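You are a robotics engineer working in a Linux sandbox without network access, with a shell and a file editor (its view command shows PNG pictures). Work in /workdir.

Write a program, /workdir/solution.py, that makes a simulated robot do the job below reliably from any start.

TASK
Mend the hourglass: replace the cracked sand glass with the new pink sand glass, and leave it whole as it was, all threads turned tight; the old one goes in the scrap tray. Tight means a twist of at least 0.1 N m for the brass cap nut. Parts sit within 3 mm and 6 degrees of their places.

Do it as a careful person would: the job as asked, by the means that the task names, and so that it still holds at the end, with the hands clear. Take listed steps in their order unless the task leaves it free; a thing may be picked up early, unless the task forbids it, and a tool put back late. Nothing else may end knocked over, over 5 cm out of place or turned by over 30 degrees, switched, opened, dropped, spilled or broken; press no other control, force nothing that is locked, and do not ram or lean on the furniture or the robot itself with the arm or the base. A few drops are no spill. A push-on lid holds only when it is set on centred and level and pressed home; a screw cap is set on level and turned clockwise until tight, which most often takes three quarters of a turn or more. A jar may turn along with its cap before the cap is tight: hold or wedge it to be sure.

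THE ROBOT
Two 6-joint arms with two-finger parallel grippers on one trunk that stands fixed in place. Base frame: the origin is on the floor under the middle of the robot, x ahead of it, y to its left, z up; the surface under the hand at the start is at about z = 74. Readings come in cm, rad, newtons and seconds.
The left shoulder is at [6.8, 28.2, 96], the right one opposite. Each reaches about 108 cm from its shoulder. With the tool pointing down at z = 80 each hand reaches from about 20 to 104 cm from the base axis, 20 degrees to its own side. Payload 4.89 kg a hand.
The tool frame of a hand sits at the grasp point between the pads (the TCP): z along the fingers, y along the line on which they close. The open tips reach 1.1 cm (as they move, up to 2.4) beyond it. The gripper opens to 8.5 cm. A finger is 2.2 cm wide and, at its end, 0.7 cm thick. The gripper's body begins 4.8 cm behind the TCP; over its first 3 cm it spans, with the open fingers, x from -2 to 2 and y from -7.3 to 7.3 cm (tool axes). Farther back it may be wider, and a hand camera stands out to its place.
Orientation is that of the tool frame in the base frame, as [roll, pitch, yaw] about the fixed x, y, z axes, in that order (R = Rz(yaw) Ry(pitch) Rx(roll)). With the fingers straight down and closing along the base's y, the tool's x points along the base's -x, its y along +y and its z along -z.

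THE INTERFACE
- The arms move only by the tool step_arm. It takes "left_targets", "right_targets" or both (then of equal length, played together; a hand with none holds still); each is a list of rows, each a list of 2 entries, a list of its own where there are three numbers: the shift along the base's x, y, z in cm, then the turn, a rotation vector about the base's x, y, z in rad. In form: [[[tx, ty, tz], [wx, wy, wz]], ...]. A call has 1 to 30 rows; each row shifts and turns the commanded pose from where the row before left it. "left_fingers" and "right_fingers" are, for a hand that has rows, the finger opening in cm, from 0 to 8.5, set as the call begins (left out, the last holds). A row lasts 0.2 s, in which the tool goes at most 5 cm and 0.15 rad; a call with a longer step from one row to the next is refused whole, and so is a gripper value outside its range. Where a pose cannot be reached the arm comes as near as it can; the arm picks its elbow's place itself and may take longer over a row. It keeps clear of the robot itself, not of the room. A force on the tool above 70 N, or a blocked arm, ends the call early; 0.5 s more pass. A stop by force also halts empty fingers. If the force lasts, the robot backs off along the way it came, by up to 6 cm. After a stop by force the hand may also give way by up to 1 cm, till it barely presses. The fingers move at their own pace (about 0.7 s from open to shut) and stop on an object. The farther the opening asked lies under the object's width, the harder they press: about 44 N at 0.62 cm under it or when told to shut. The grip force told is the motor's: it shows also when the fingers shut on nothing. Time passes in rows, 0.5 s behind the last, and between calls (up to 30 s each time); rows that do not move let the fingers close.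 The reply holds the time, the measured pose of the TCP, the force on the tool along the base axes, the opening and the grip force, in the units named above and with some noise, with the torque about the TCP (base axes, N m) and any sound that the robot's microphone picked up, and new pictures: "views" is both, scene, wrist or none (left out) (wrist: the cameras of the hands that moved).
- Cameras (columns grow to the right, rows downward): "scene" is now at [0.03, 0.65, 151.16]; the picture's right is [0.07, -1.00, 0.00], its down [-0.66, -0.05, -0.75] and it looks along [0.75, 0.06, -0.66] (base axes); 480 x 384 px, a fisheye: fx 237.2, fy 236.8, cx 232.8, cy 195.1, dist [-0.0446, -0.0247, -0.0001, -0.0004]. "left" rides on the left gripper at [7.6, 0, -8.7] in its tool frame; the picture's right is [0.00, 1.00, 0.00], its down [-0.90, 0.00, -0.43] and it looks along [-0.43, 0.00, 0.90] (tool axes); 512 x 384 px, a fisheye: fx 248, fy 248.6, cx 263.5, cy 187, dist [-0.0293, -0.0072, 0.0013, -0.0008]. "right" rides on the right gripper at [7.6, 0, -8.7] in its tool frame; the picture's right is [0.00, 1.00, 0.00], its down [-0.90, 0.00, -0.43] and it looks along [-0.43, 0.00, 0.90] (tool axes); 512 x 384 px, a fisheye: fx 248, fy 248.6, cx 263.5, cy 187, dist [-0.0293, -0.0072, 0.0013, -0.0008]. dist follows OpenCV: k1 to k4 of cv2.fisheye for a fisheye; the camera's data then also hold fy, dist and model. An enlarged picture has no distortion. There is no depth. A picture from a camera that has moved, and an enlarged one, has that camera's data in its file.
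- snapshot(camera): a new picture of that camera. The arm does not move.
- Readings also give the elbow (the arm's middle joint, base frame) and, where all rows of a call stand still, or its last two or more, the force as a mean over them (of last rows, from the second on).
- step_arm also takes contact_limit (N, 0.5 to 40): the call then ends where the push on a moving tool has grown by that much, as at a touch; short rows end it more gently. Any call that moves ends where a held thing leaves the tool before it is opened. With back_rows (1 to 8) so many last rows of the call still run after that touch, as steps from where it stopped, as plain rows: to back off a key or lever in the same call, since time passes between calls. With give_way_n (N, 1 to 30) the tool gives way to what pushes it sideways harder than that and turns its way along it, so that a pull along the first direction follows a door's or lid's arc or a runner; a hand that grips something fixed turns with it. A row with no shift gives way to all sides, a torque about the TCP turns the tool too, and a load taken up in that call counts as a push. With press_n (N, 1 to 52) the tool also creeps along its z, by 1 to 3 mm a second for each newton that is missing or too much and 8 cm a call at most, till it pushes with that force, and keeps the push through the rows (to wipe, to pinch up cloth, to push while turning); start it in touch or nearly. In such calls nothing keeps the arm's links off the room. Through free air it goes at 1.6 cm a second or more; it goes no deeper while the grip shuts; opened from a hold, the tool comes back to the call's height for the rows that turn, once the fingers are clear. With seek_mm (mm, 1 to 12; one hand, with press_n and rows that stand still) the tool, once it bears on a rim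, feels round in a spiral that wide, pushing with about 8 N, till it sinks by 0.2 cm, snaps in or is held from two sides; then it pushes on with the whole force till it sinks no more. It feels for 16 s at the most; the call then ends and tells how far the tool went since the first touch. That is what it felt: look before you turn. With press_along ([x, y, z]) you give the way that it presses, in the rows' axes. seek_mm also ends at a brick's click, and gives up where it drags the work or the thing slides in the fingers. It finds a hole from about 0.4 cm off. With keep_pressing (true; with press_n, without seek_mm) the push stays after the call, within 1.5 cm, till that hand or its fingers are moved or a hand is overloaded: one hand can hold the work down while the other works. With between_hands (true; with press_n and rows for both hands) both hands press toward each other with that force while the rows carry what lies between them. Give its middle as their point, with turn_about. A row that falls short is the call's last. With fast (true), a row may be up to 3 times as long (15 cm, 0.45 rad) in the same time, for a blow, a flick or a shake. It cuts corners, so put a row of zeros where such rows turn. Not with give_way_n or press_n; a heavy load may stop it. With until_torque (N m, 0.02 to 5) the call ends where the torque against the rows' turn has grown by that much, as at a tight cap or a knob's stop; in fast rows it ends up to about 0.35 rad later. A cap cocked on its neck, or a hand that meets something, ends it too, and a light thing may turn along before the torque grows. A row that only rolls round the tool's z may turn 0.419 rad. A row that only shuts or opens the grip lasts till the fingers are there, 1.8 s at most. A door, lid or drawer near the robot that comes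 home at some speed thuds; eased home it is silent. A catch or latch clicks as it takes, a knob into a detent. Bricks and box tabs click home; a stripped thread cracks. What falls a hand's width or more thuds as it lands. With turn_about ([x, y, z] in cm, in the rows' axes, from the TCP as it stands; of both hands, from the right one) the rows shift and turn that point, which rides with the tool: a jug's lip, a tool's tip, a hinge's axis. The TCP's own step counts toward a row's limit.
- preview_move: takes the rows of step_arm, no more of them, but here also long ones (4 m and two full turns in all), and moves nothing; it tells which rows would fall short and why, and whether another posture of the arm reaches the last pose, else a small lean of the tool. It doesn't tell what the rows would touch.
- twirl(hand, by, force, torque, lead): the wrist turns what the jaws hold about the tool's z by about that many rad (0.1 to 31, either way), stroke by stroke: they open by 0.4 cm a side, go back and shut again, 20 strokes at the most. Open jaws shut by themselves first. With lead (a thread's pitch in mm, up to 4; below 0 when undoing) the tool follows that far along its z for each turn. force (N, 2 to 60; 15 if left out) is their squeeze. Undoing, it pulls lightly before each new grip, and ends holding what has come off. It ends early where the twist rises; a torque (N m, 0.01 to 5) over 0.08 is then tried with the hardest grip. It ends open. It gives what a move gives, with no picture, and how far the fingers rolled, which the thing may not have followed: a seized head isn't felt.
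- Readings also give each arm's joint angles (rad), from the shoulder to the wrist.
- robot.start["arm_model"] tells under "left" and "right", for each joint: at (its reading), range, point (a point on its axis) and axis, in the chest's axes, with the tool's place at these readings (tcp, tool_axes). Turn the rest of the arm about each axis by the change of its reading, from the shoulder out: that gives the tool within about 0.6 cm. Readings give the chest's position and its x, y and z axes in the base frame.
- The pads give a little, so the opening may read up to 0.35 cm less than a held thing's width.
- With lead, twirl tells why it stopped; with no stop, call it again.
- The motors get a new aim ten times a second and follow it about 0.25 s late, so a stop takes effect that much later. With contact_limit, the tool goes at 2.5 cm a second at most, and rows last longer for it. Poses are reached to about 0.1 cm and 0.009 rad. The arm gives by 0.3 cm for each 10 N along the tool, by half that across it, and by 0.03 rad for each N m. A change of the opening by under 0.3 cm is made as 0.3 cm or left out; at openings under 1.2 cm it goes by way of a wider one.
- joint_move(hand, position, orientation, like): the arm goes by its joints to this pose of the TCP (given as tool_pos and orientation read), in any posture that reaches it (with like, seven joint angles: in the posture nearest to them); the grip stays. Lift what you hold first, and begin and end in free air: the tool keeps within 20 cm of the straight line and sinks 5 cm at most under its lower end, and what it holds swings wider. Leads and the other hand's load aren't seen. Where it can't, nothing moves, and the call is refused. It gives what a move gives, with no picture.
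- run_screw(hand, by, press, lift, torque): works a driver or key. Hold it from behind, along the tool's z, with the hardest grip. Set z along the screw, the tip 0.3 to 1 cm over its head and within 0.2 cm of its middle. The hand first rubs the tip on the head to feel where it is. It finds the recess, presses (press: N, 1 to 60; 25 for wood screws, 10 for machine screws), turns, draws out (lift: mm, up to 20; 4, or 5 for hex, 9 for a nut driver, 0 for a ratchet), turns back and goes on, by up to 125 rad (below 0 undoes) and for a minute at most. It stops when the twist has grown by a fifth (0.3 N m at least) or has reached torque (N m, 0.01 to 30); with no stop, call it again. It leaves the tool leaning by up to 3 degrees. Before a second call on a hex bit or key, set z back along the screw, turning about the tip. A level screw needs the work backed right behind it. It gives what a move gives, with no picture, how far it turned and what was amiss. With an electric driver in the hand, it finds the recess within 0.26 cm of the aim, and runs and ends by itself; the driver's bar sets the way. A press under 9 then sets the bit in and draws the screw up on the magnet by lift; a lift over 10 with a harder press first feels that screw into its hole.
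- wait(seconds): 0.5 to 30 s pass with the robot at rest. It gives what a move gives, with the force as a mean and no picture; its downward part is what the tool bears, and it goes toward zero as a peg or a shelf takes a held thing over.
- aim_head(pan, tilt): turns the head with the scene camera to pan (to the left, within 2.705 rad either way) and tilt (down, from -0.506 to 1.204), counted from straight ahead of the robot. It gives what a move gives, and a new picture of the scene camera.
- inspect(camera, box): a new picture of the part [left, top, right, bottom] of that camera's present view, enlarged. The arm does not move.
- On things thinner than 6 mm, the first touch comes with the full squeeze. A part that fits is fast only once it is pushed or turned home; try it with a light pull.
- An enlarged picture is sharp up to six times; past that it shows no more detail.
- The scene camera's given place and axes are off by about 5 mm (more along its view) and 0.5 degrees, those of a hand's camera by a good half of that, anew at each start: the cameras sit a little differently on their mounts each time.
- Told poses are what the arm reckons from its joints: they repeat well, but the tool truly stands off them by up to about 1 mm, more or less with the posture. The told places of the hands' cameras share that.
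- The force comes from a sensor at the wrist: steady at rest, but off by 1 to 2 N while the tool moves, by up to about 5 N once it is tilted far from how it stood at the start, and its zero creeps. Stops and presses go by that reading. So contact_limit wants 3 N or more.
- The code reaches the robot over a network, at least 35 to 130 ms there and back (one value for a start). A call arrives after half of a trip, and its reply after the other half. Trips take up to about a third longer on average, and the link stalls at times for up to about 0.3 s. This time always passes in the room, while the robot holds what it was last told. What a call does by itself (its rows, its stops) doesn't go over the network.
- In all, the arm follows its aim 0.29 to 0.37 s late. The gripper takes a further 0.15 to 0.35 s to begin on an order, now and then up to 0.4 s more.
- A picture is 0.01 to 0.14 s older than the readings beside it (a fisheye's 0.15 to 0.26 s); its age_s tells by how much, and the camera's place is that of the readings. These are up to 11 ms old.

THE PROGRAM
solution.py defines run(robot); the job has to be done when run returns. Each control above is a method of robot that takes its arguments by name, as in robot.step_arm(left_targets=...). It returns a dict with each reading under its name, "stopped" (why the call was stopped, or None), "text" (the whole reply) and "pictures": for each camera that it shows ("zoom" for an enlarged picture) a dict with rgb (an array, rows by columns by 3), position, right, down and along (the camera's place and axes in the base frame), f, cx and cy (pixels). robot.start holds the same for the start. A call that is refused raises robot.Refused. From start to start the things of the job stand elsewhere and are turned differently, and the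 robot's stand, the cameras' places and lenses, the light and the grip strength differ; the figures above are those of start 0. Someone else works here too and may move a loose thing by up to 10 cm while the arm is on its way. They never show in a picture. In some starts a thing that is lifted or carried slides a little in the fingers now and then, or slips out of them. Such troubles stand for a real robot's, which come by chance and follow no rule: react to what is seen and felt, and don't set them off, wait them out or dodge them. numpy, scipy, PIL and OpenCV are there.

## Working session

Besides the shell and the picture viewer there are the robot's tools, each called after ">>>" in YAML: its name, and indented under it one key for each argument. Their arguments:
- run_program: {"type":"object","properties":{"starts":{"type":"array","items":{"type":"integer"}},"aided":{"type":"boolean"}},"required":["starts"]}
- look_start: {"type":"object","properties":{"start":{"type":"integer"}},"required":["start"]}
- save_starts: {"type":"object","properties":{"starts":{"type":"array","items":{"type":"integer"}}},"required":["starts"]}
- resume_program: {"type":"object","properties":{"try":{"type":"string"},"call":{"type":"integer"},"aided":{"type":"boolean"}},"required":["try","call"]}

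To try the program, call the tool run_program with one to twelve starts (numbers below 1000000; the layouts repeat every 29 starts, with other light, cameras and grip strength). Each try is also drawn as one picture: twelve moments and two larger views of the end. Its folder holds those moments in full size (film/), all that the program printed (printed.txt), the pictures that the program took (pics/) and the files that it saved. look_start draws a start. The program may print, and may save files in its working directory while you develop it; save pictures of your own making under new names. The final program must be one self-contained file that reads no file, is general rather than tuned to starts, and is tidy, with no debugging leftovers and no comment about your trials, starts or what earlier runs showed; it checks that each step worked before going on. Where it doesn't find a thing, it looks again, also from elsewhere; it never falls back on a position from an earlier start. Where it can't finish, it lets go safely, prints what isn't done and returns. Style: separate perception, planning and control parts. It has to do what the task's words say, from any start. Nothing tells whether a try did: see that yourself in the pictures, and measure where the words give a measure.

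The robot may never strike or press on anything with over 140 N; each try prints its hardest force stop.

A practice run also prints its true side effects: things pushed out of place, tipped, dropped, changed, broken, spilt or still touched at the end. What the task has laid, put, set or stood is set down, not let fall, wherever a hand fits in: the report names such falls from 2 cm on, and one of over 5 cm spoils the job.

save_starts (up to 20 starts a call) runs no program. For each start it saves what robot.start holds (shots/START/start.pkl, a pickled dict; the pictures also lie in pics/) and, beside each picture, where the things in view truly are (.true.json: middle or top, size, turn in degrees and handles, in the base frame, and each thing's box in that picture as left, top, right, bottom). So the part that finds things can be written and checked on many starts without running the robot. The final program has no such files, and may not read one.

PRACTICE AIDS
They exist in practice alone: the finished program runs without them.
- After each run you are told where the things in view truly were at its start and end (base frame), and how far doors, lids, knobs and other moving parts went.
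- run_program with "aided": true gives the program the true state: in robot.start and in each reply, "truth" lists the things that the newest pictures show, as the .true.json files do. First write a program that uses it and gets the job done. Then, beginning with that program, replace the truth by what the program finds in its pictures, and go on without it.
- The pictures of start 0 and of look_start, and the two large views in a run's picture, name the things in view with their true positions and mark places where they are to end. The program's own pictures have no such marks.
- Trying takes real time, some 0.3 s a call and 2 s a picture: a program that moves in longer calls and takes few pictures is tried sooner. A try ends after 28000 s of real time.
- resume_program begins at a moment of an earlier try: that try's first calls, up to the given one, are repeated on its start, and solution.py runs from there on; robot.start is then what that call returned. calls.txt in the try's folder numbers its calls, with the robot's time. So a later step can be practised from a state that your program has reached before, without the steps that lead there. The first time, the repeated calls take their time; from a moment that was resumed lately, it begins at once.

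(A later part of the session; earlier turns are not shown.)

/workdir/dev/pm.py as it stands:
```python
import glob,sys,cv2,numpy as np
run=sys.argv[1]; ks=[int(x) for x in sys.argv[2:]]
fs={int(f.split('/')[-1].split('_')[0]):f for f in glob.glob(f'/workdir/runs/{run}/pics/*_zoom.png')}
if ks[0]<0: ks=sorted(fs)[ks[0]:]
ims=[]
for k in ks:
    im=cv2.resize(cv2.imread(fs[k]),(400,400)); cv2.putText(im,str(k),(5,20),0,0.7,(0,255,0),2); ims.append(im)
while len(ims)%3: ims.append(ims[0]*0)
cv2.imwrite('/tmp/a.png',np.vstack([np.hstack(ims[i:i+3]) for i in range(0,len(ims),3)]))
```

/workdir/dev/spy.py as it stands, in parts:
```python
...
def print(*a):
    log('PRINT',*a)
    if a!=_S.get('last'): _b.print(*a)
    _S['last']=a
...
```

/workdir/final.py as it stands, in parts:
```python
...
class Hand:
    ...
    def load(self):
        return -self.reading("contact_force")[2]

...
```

View /tmp/b.png

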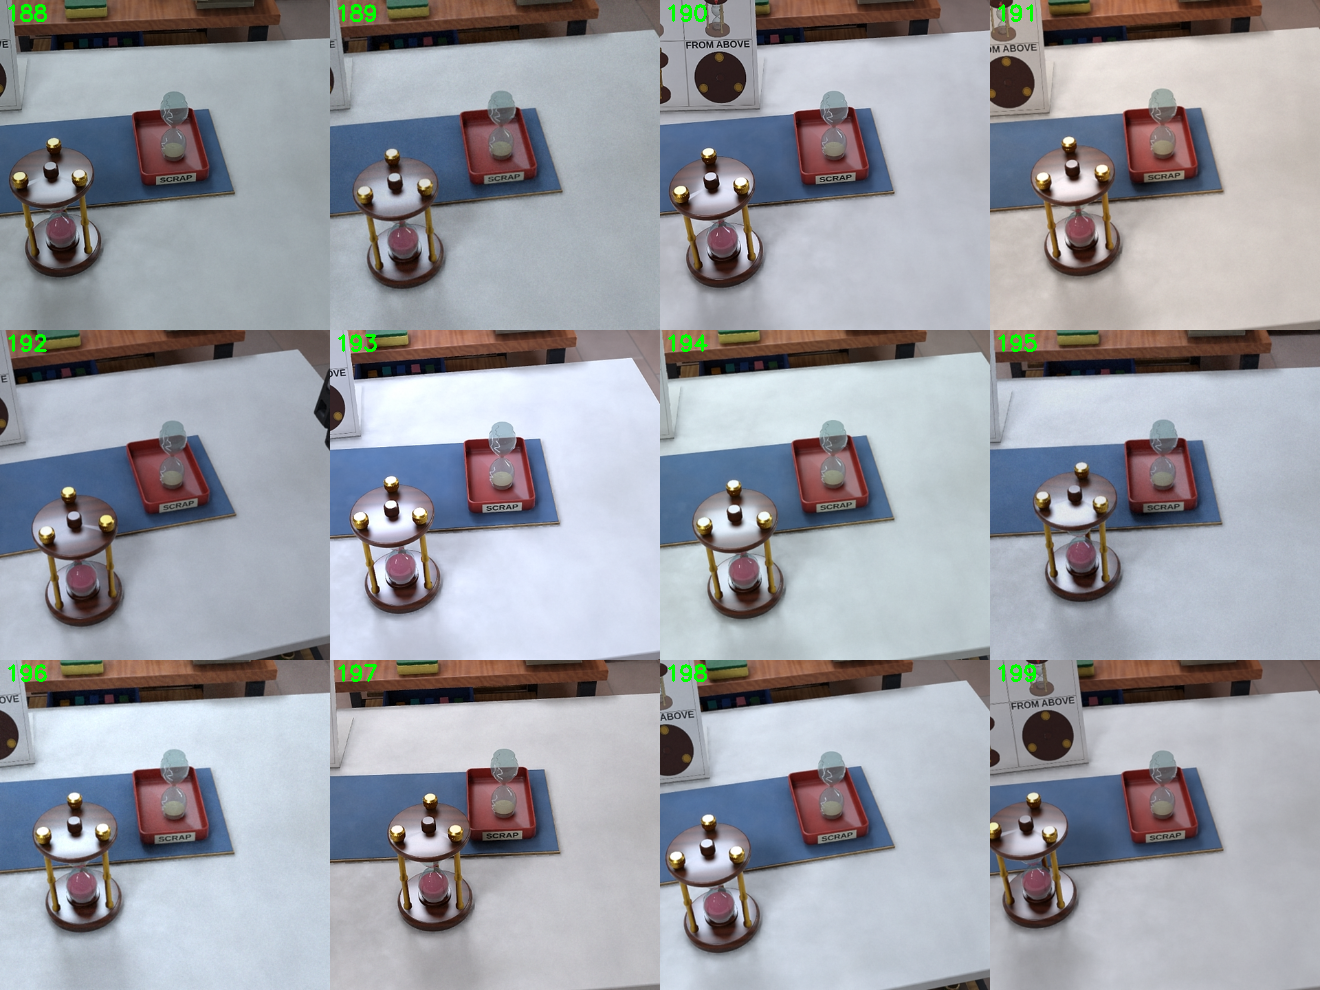

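```bash
cd /workdir && python3 - <<'E'
import glob,json,cv2,numpy as np
fs=sorted(glob.glob('runs/062_start198/pics/*_zoom.png'),key=lambda f:int(f.split('/')[-1].split('_')[0]))
out=[]
for f in fs:
    c=json.load(open(f[:-4]+'.json')); k=int(f.split('/')[-1].split('_')[0])
    if 600<k<800 and (c['position'][1]>14 or c['position'][2]>110): out.append(f"{k}:{np.round(c['position']).astype(int).tolist()}")
print(' '.join(out))
E
python3 dev/pm.py 062_start198 497 507 517 523 524 531
```

```text
652:[58, 29, 90] 656:[49, 31, 119] 657:[49, 31, 119] 664:[61, 43, 90] 672:[61, 44, 87] 678:[63, 35, 87] 684:[63, 35, 90] 692:[63, 35, 90] 700:[60, 36, 89] 706:[44, 42, 80] 712:[44, 42, 84] 716:[48, 38, 90] 724:[48, 38, 87]
```

View /tmp/a.png

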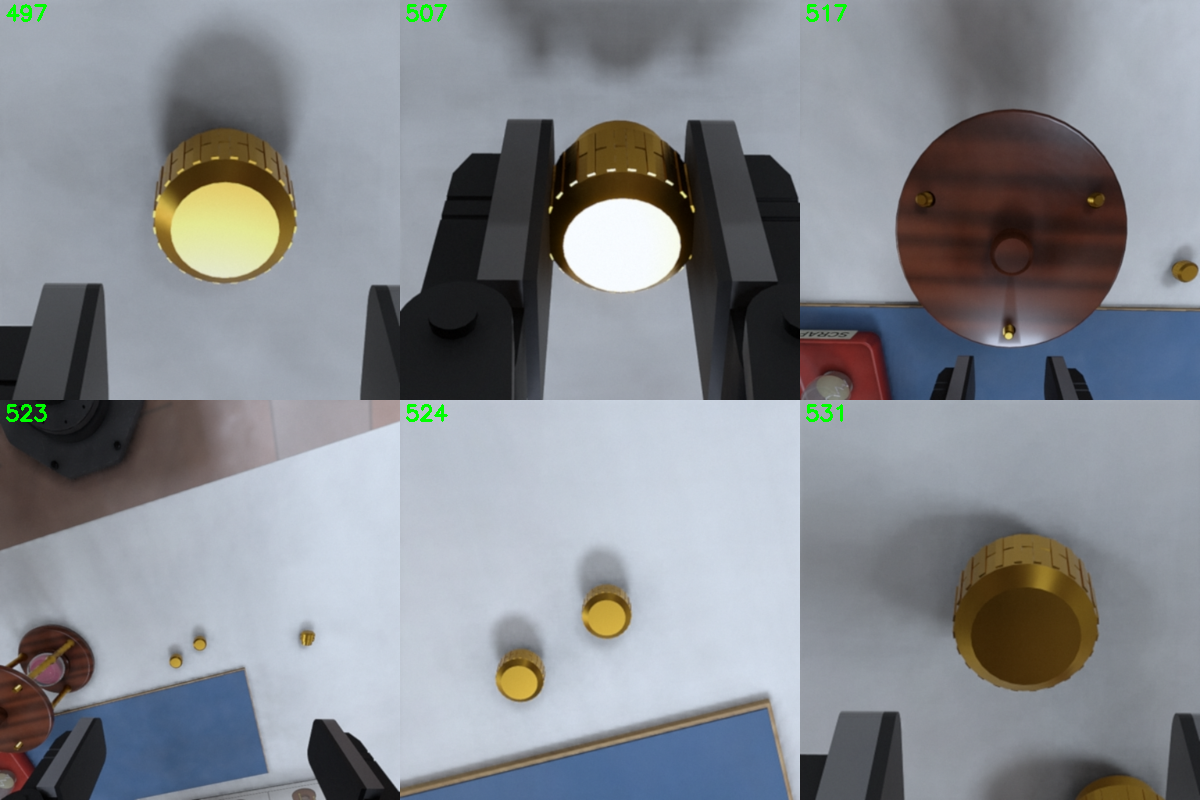

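```bash
cd /workdir && cmp solution.py final_059.py && grep -n -i "trial\|debug\|earlier\|truth\|open(\|import " solution.py
```

```text
5:from dataclasses import dataclass, field, replace
6:from functools import lru_cache
7:from itertools import product
9:import cv2
10:import numpy as np
11:from scipy.spatial.transform import Rotation
```

>>> run_program:
  starts: [200,201,202,203,204,205,206,207,208,209,210,211]

```text
start 200: the program ran to its end; ended at 1406 s after 846 calls; force stops 0; side effects: none; picture: runs/063_start200/film.png
truly, at the start (base frame, cm): hourglass frame middle [86.9, 15.2, 83.2], turned -91.0 degrees; pink sand glass middle [93.2, 28.0, 81.2], turned -91.0 degrees; hourglass end plate middle [86.9, 15.2, 90.7], turned -91.0 degrees; brass cap nut middle [91.6, 15.0, 91.9], turned -91.0 degrees; brass cap nut middle [84.7, 19.3, 91.9], turned -91.0 degrees; cracked sand glass middle [86.9, 15.2, 83.0], turned -91.0 degrees; scrap tray top [89.5, -4.9, 75.1], turned -91.0 degrees
truly, at the end (base frame, cm): hourglass frame middle [87.0, 15.0, 83.2], turned -92.0 degrees; pink sand glass middle [87.0, 15.0, 83.0], turned -144.0 degrees; hourglass end plate middle [87.1, 15.0, 90.7], turned -92.0 degrees; brass cap nut middle [91.7, 14.8, 91.9], turned 141.0 degrees; brass cap nut middle [84.8, 19.1, 91.9], turned 136.0 degrees; brass cap nut middle [84.5, 11.0, 91.9], turned 160.0 degrees; cracked sand glass middle [87.9, -5.5, 81.6], turned -125.0 degrees; scrap tray top [89.5, -4.9, 75.1], turned -91.0 degrees
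The hourglass is mended.

start 201: the program ran to its end; ended at 1513 s after 899 calls; force stops 0; side effects: none; picture: runs/063_start201/film.png
truly, at the start (base frame, cm): hourglass frame middle [80.5, 6.0, 83.2], turned -90.0 degrees; pink sand glass middle [86.5, 19.0, 81.2], turned -90.0 degrees; hourglass end plate middle [80.5, 6.0, 90.7], turned -90.0 degrees; brass cap nut middle [85.2, 6.0, 91.9], turned -90.0 degrees; brass cap nut middle [78.2, 10.0, 91.9], turned -90.0 degrees; cracked sand glass middle [80.5, 6.0, 83.0], turned -90.0 degrees; scrap tray top [83.5, -14.0, 75.1], turned -90.0 degrees
truly, at the end (base frame, cm): hourglass frame middle [80.5, 5.9, 83.2], turned -90.0 degrees; pink sand glass middle [80.4, 5.9, 83.0], turned -135.0 degrees; hourglass end plate middle [80.4, 5.9, 90.7], turned -90.0 degrees; brass cap nut middle [85.2, 5.9, 91.9], turned 137.0 degrees; brass cap nut middle [78.1, 9.9, 91.9], turned 136.0 degrees; brass cap nut middle [78.1, 1.8, 91.9], turned 156.0 degrees; cracked sand glass middle [82.0, -14.6, 81.6], turned -129.0 degrees; scrap tray top [83.5, -14.0, 75.1], turned -90.0 degrees
The hourglass is mended.

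start 202: the program ran to its end; ended at 1435 s after 871 calls; force stops 0; side effects: none; picture: runs/063_start202/film.png
truly, at the start (base frame, cm): hourglass frame middle [81.6, -7.0, 83.2], turned -91.0 degrees; pink sand glass middle [88.0, 5.8, 81.2], turned -91.0 degrees; hourglass end plate middle [81.6, -7.0, 90.7], turned -91.0 degrees; brass cap nut middle [86.3, -7.2, 91.9], turned -91.0 degrees; brass cap nut middle [79.2, -11.1, 91.9], turned -91.0 degrees; cracked sand glass middle [81.6, -7.0, 83.0], turned -91.0 degrees; scrap tray top [84.2, -27.1, 75.1], turned -91.0 degrees
truly, at the end (base frame, cm): hourglass frame middle [81.5, -7.0, 83.2], turned -92.0 degrees; pink sand glass middle [81.6, -7.0, 83.0], turned -129.0 degrees; hourglass end plate middle [81.5, -7.1, 90.7], turned -92.0 degrees; brass cap nut middle [86.2, -7.2, 91.9], turned 146.0 degrees; brass cap nut middle [79.3, -2.9, 91.9], turned 158.0 degrees; brass cap nut middle [79.0, -11.0, 91.9], turned 169.0 degrees; cracked sand glass middle [82.7, -27.7, 81.6], turned -140.0 degrees; scrap tray top [84.2, -27.1, 75.1], turned -91.0 degrees
The hourglass is mended.

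start 203: the program ran to its end; ended at 1397 s after 845 calls; force stops 0; side effects: none; picture: runs/063_start203/film.png
truly, at the start (base frame, cm): hourglass frame middle [82.2, 6.3, 83.2], turned -92.0 degrees; pink sand glass middle [88.6, 19.1, 81.2], turned -92.0 degrees; hourglass end plate middle [82.1, 6.3, 90.7], turned -92.0 degrees; brass cap nut middle [86.8, 6.2, 91.9], turned -92.0 degrees; brass cap nut middle [79.9, 10.5, 91.9], turned -92.0 degrees; brass cap nut middle [79.7, 2.4, 91.9], turned -92.0 degrees; cracked sand glass middle [82.2, 6.3, 83.0], turned -92.0 degrees; scrap tray top [84.4, -13.8, 75.1], turned -92.0 degrees; scrap tray middle [84.4, -13.8, 76.2], turned -92.0 degrees
truly, at the end (base frame, cm): hourglass frame middle [82.4, 6.3, 83.2], turned -92.0 degrees; pink sand glass middle [82.4, 6.2, 83.0], turned -139.0 degrees; hourglass end plate middle [82.4, 6.2, 90.7], turned -92.0 degrees; brass cap nut middle [87.1, 6.1, 91.9], turned 150.0 degrees; brass cap nut middle [80.2, 10.4, 91.9], turned 144.0 degrees; brass cap nut middle [79.9, 2.3, 91.9], turned 153.0 degrees; cracked sand glass middle [83.0, -14.3, 81.6], turned -130.0 degrees; scrap tray top [84.4, -13.8, 75.1], turned -92.0 degrees
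The hourglass is mended.

start 204: the program ran to its end; ended at 1600 s after 998 calls; force stops 0; side effects: none; picture: runs/063_start204/film.png
truly, at the start (base frame, cm): hourglass frame middle [86.6, 10.3, 83.2], turned -89.0 degrees; pink sand glass middle [92.3, 23.4, 81.2], turned -89.0 degrees; hourglass end plate middle [86.6, 10.3, 90.7], turned -89.0 degrees; brass cap nut middle [84.3, 6.2, 91.9], turned -89.0 degrees; cracked sand glass middle [86.6, 10.3, 83.0], turned -89.0 degrees; scrap tray top [90.0, -9.6, 75.1], turned -89.0 degrees
truly, at the end (base frame, cm): hourglass frame middle [86.7, 10.3, 83.2], turned -89.0 degrees; pink sand glass middle [86.7, 10.4, 83.0], turned -135.0 degrees; hourglass end plate middle [86.7, 10.4, 90.7], turned -89.0 degrees; brass cap nut middle [91.4, 10.4, 91.9], turned 99.0 degrees; brass cap nut middle [84.3, 14.3, 91.9], turned 161.0 degrees; brass cap nut middle [84.4, 6.2, 91.9], turned 172.0 degrees; cracked sand glass middle [88.7, -10.2, 81.6], turned -128.0 degrees; scrap tray top [90.0, -9.6, 75.1], turned -89.0 degrees
Trouble in 'screw nut 1 tight': the fingers missed the cap nut.
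Trouble in 'screw nut 1 tight': the cap nut has left the fingers.
The hourglass is mended.

start 205: the program ran to its end; ended at 1390 s after 853 calls; force stops 0; side effects: none; picture: runs/063_start205/film.png
truly, at the start (base frame, cm): hourglass frame middle [82.4, -3.0, 83.2], turned -93.0 degrees; pink sand glass middle [89.0, 9.6, 81.2], turned -93.0 degrees; hourglass end plate middle [82.4, -3.0, 90.7], turned -93.0 degrees; brass cap nut middle [87.1, -3.3, 91.9], turned -93.0 degrees; brass cap nut middle [80.2, 1.2, 91.9], turned -93.0 degrees; brass cap nut middle [79.8, -7.0, 91.9], turned -93.0 degrees; cracked sand glass middle [82.4, -3.0, 83.0], turned -93.0 degrees; scrap tray top [84.3, -23.1, 75.1], turned -93.0 degrees
truly, at the end (base frame, cm): hourglass frame middle [82.2, -2.9, 83.2], turned -93.0 degrees; pink sand glass middle [82.3, -2.9, 83.0], turned -135.0 degrees; hourglass end plate middle [82.2, -3.0, 90.7], turned -93.0 degrees; brass cap nut middle [86.9, -3.2, 91.9], turned 147.0 degrees; brass cap nut middle [80.1, 1.2, 91.9], turned 148.0 degrees; brass cap nut middle [79.7, -6.9, 91.9], turned 158.0 degrees; cracked sand glass middle [82.5, -23.8, 81.6], turned -138.0 degrees; scrap tray top [84.3, -23.1, 75.1], turned -93.0 degrees
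The hourglass is mended.

start 206: the program ran to its end; ended at 1563 s after 954 calls; force stops 0; side effects: none; picture: runs/063_start206/film.png
truly, at the start (base frame, cm): hourglass frame middle [86.8, 8.9, 83.2], turned -88.0 degrees; pink sand glass middle [92.5, 22.0, 81.2], turned -88.0 degrees; hourglass end plate middle [86.8, 8.9, 90.7], turned -88.0 degrees; cracked sand glass middle [86.8, 8.9, 83.0], turned -88.0 degrees; scrap tray top [90.4, -11.0, 75.1], turned -88.0 degrees
truly, at the end (base frame, cm): hourglass frame middle [87.0, 8.9, 83.2], turned -88.0 degrees; pink sand glass middle [87.0, 9.0, 83.0], turned -133.0 degrees; hourglass end plate middle [87.0, 8.9, 90.7], turned -89.0 degrees; brass cap nut middle [91.7, 9.0, 91.9], turned 156.0 degrees; brass cap nut middle [84.5, 12.9, 91.9], turned -174.0 degrees; brass cap nut middle [84.8, 4.7, 91.9], turned -163.0 degrees; cracked sand glass middle [89.0, -11.8, 81.6], turned -130.0 degrees; scrap tray top [90.4, -11.0, 75.1], turned -88.0 degrees
Trouble in 'put the pink glass in': the pink glass has slid in the fingers.
Trouble in 'screw nut 3 tight': the cap nut has left the fingers.
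The hourglass is mended.

start 207: the program ran to its end; ended at 1437 s after 893 calls; force stops 0; side effects: none; picture: runs/063_start207/film.png
truly, at the start (base frame, cm): hourglass frame middle [87.1, 6.9, 83.2], turned -91.0 degrees; pink sand glass middle [93.2, 19.8, 81.2], turned -91.0 degrees; hourglass end plate middle [87.1, 6.9, 90.7], turned -91.0 degrees; brass cap nut middle [91.8, 6.8, 91.9], turned -91.0 degrees; brass cap nut middle [84.8, 11.0, 91.9], turned -91.0 degrees; cracked sand glass middle [87.1, 6.9, 83.0], turned -91.0 degrees; scrap tray top [89.9, -13.1, 75.1], turned -91.0 degrees
truly, at the end (base frame, cm): hourglass frame middle [87.1, 6.9, 83.2], turned -91.0 degrees; pink sand glass middle [87.1, 7.0, 83.0], turned -137.0 degrees; hourglass end plate middle [87.2, 7.0, 90.7], turned -91.0 degrees; brass cap nut middle [91.8, 6.9, 91.9], turned 155.0 degrees; brass cap nut middle [84.8, 11.0, 91.9], turned 160.0 degrees; brass cap nut middle [84.7, 2.9, 91.9], turned 168.0 degrees; cracked sand glass middle [88.3, -13.7, 81.6], turned -130.0 degrees; scrap tray top [89.9, -13.1, 75.1], turned -91.0 degrees
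The hourglass is mended.

start 208: the program ran to its end; ended at 1423 s after 823 calls; force stops 0; side effects: none; picture: runs/063_start208/film.png
truly, at the start (base frame, cm): hourglass frame middle [81.5, 6.7, 83.2], turned -89.0 degrees; pink sand glass middle [87.3, 19.8, 81.2], turned -89.0 degrees; hourglass end plate middle [81.5, 6.7, 90.7], turned -89.0 degrees; brass cap nut middle [86.2, 6.8, 91.9], turned -89.0 degrees; brass cap nut middle [79.1, 10.8, 91.9], turned -89.0 degrees; brass cap nut middle [79.2, 2.6, 91.9], turned -89.0 degrees; cracked sand glass middle [81.5, 6.7, 83.0], turned -89.0 degrees; scrap tray top [84.6, -13.2, 75.1], turned -89.0 degrees
truly, at the end (base frame, cm): hourglass frame middle [81.5, 6.8, 83.2], turned -89.0 degrees; pink sand glass middle [81.5, 6.8, 83.0], turned -133.0 degrees; hourglass end plate middle [81.5, 6.8, 90.7], turned -89.0 degrees; brass cap nut middle [86.2, 6.8, 91.9], turned 169.0 degrees; brass cap nut middle [79.1, 10.8, 91.9], turned 161.0 degrees; brass cap nut middle [79.2, 2.6, 91.9], turned 169.0 degrees; cracked sand glass middle [83.1, -13.9, 81.6], turned -130.0 degrees; scrap tray top [84.6, -13.2, 75.1], turned -89.0 degrees
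The hourglass is mended.

start 209: the program ran to its end; ended at 1403 s after 892 calls; force stops 0; side effects: none; picture: runs/063_start209/film.png
truly, at the start (base frame, cm): hourglass frame middle [81.2, 9.8, 83.2], turned -89.0 degrees; pink sand glass middle [87.1, 22.8, 81.2], turned -89.0 degrees; hourglass end plate middle [81.2, 9.8, 90.7], turned -89.0 degrees; brass cap nut middle [85.9, 9.8, 91.9], turned -89.0 degrees; brass cap nut middle [78.8, 13.8, 91.9], turned -89.0 degrees; cracked sand glass middle [81.2, 9.8, 83.0], turned -89.0 degrees; scrap tray top [84.5, -10.2, 75.1], turned -89.0 degrees
truly, at the end (base frame, cm): hourglass frame middle [81.4, 9.9, 83.2], turned -89.0 degrees; pink sand glass middle [81.3, 9.9, 83.0], turned -135.0 degrees; hourglass end plate middle [81.3, 10.0, 90.7], turned -90.0 degrees; brass cap nut middle [86.1, 9.9, 91.9], turned 157.0 degrees; brass cap nut middle [79.0, 13.9, 91.9], turned 154.0 degrees; brass cap nut middle [79.1, 5.8, 91.9], turned 163.0 degrees; cracked sand glass middle [82.9, -10.7, 81.6], turned -127.0 degrees; scrap tray top [84.5, -10.2, 75.1], turned -89.0 degrees
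The hourglass is mended.

start 210: the program ran to its end; ended at 1514 s after 893 calls; force stops 0; side effects: none; picture: runs/063_start210/film.png
truly, at the start (base frame, cm): hourglass frame middle [81.5, -0.4, 83.2], turned -89.0 degrees; pink sand glass middle [87.2, 12.7, 81.2], turned -89.0 degrees; hourglass end plate middle [81.5, -0.4, 90.7], turned -89.0 degrees; brass cap nut middle [86.2, -0.3, 91.9], turned -89.0 degrees; brass cap nut middle [79.1, 3.6, 91.9], turned -89.0 degrees; cracked sand glass middle [81.5, -0.4, 83.0], turned -89.0 degrees; scrap tray top [84.9, -20.4, 75.1], turned -89.0 degrees
truly, at the end (base frame, cm): hourglass frame middle [81.7, -0.3, 83.2], turned -90.0 degrees; pink sand glass middle [81.8, -0.3, 83.0], turned -131.0 degrees; hourglass end plate middle [81.8, -0.4, 90.7], turned -90.0 degrees; brass cap nut middle [86.4, -0.3, 91.9], turned 149.0 degrees; brass cap nut middle [79.4, 3.7, 91.9], turned 162.0 degrees; brass cap nut middle [79.4, -4.4, 91.9], turned 173.0 degrees; cracked sand glass middle [83.4, -21.0, 81.6], turned -139.0 degrees; scrap tray top [84.9, -20.4, 75.1], turned -89.0 degrees
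Trouble in 'screw nut 3 tight': the cap nut has left the fingers.
The hourglass is mended.

start 211: the program ran to its end; ended at 1539 s after 925 calls; force stops 0; side effects: none; picture: runs/063_start211/film.png
truly, at the start (base frame, cm): hourglass frame middle [82.0, 13.8, 83.2], turned -88.0 degrees; pink sand glass middle [87.5, 27.0, 81.2], turned -88.0 degrees; hourglass end plate middle [82.0, 13.8, 90.7], turned -88.0 degrees; brass cap nut middle [86.7, 14.0, 91.9], turned -88.0 degrees; brass cap nut middle [79.5, 17.8, 91.9], turned -88.0 degrees; brass cap nut middle [79.8, 9.7, 91.9], turned -88.0 degrees; cracked sand glass middle [82.0, 13.8, 83.0], turned -88.0 degrees; scrap tray top [85.6, -6.1, 75.1], turned -88.0 degrees
truly, at the end (base frame, cm): hourglass frame middle [82.3, 13.8, 83.2], turned -88.0 degrees; pink sand glass middle [82.3, 13.9, 83.0], turned -135.0 degrees; hourglass end plate middle [82.3, 13.9, 90.7], turned -88.0 degrees; brass cap nut middle [87.0, 14.0, 91.9], turned 137.0 degrees; brass cap nut middle [79.8, 17.8, 91.9], turned 179.0 degrees; brass cap nut middle [80.1, 9.7, 91.9], turned -164.0 degrees; cracked sand glass middle [84.1, -6.8, 81.6], turned -125.0 degrees; scrap tray top [85.6, -6.1, 75.1], turned -88.0 degrees
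The hourglass is mended.
```

```bash
cd /workdir && cmp solution.py final_059.py && cmp solution.py runs/063_start211/solution.py && grep -H Trouble runs/06[23]_*/printed.txt | sed 's/runs.06._//; s/.printed.txt//' && python3 - <<'E'
import glob,cv2,numpy as np
ims=[]
for r in sorted(glob.glob('runs/063_start*')):
    im=cv2.imread(sorted(glob.glob(r+'/film/*'))[-1]) if False else cv2.imread(r+'/film.png')[690:890,130:500]
    im=im.copy(); cv2.putText(im,r[-3:],(5,190),0,0.7,(0,255,0),2); ims.append(im)
cv2.imwrite('/tmp/b.png',np.vstack([np.hstack(ims[i:i+3]) for i in range(0,12,3)]))
E
```

```text
start193:Trouble in 'take nut 3 off': the cap nut has left the fingers.
start193:Trouble in 'put the pink glass in': the pink glass has left the fingers.
start198:Trouble in 'screw nut 1 tight': the cap nut has left the fingers.
start204:Trouble in 'screw nut 1 tight': the fingers missed the cap nut.
start204:Trouble in 'screw nut 1 tight': the cap nut has left the fingers.
start206:Trouble in 'put the pink glass in': the pink glass has slid in the fingers.
start206:Trouble in 'screw nut 3 tight': the cap nut has left the fingers.
start210:Trouble in 'screw nut 3 tight': the cap nut has left the fingers.
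```

View /tmp/b.png

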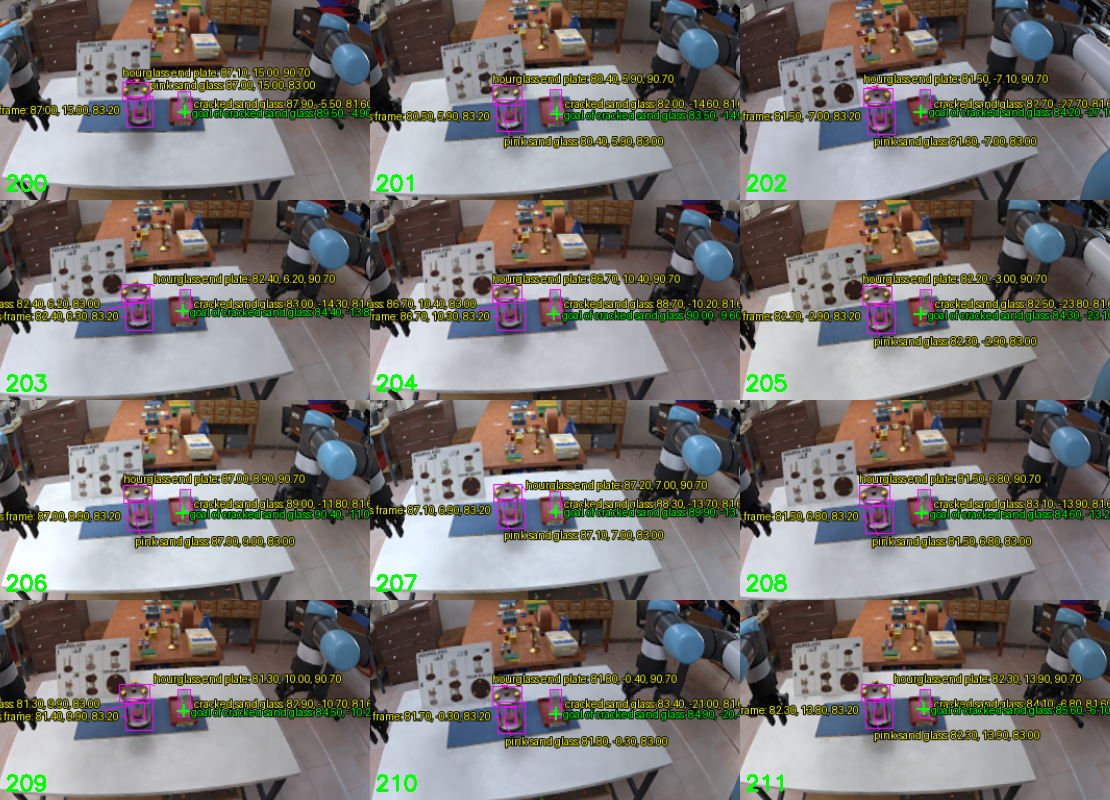

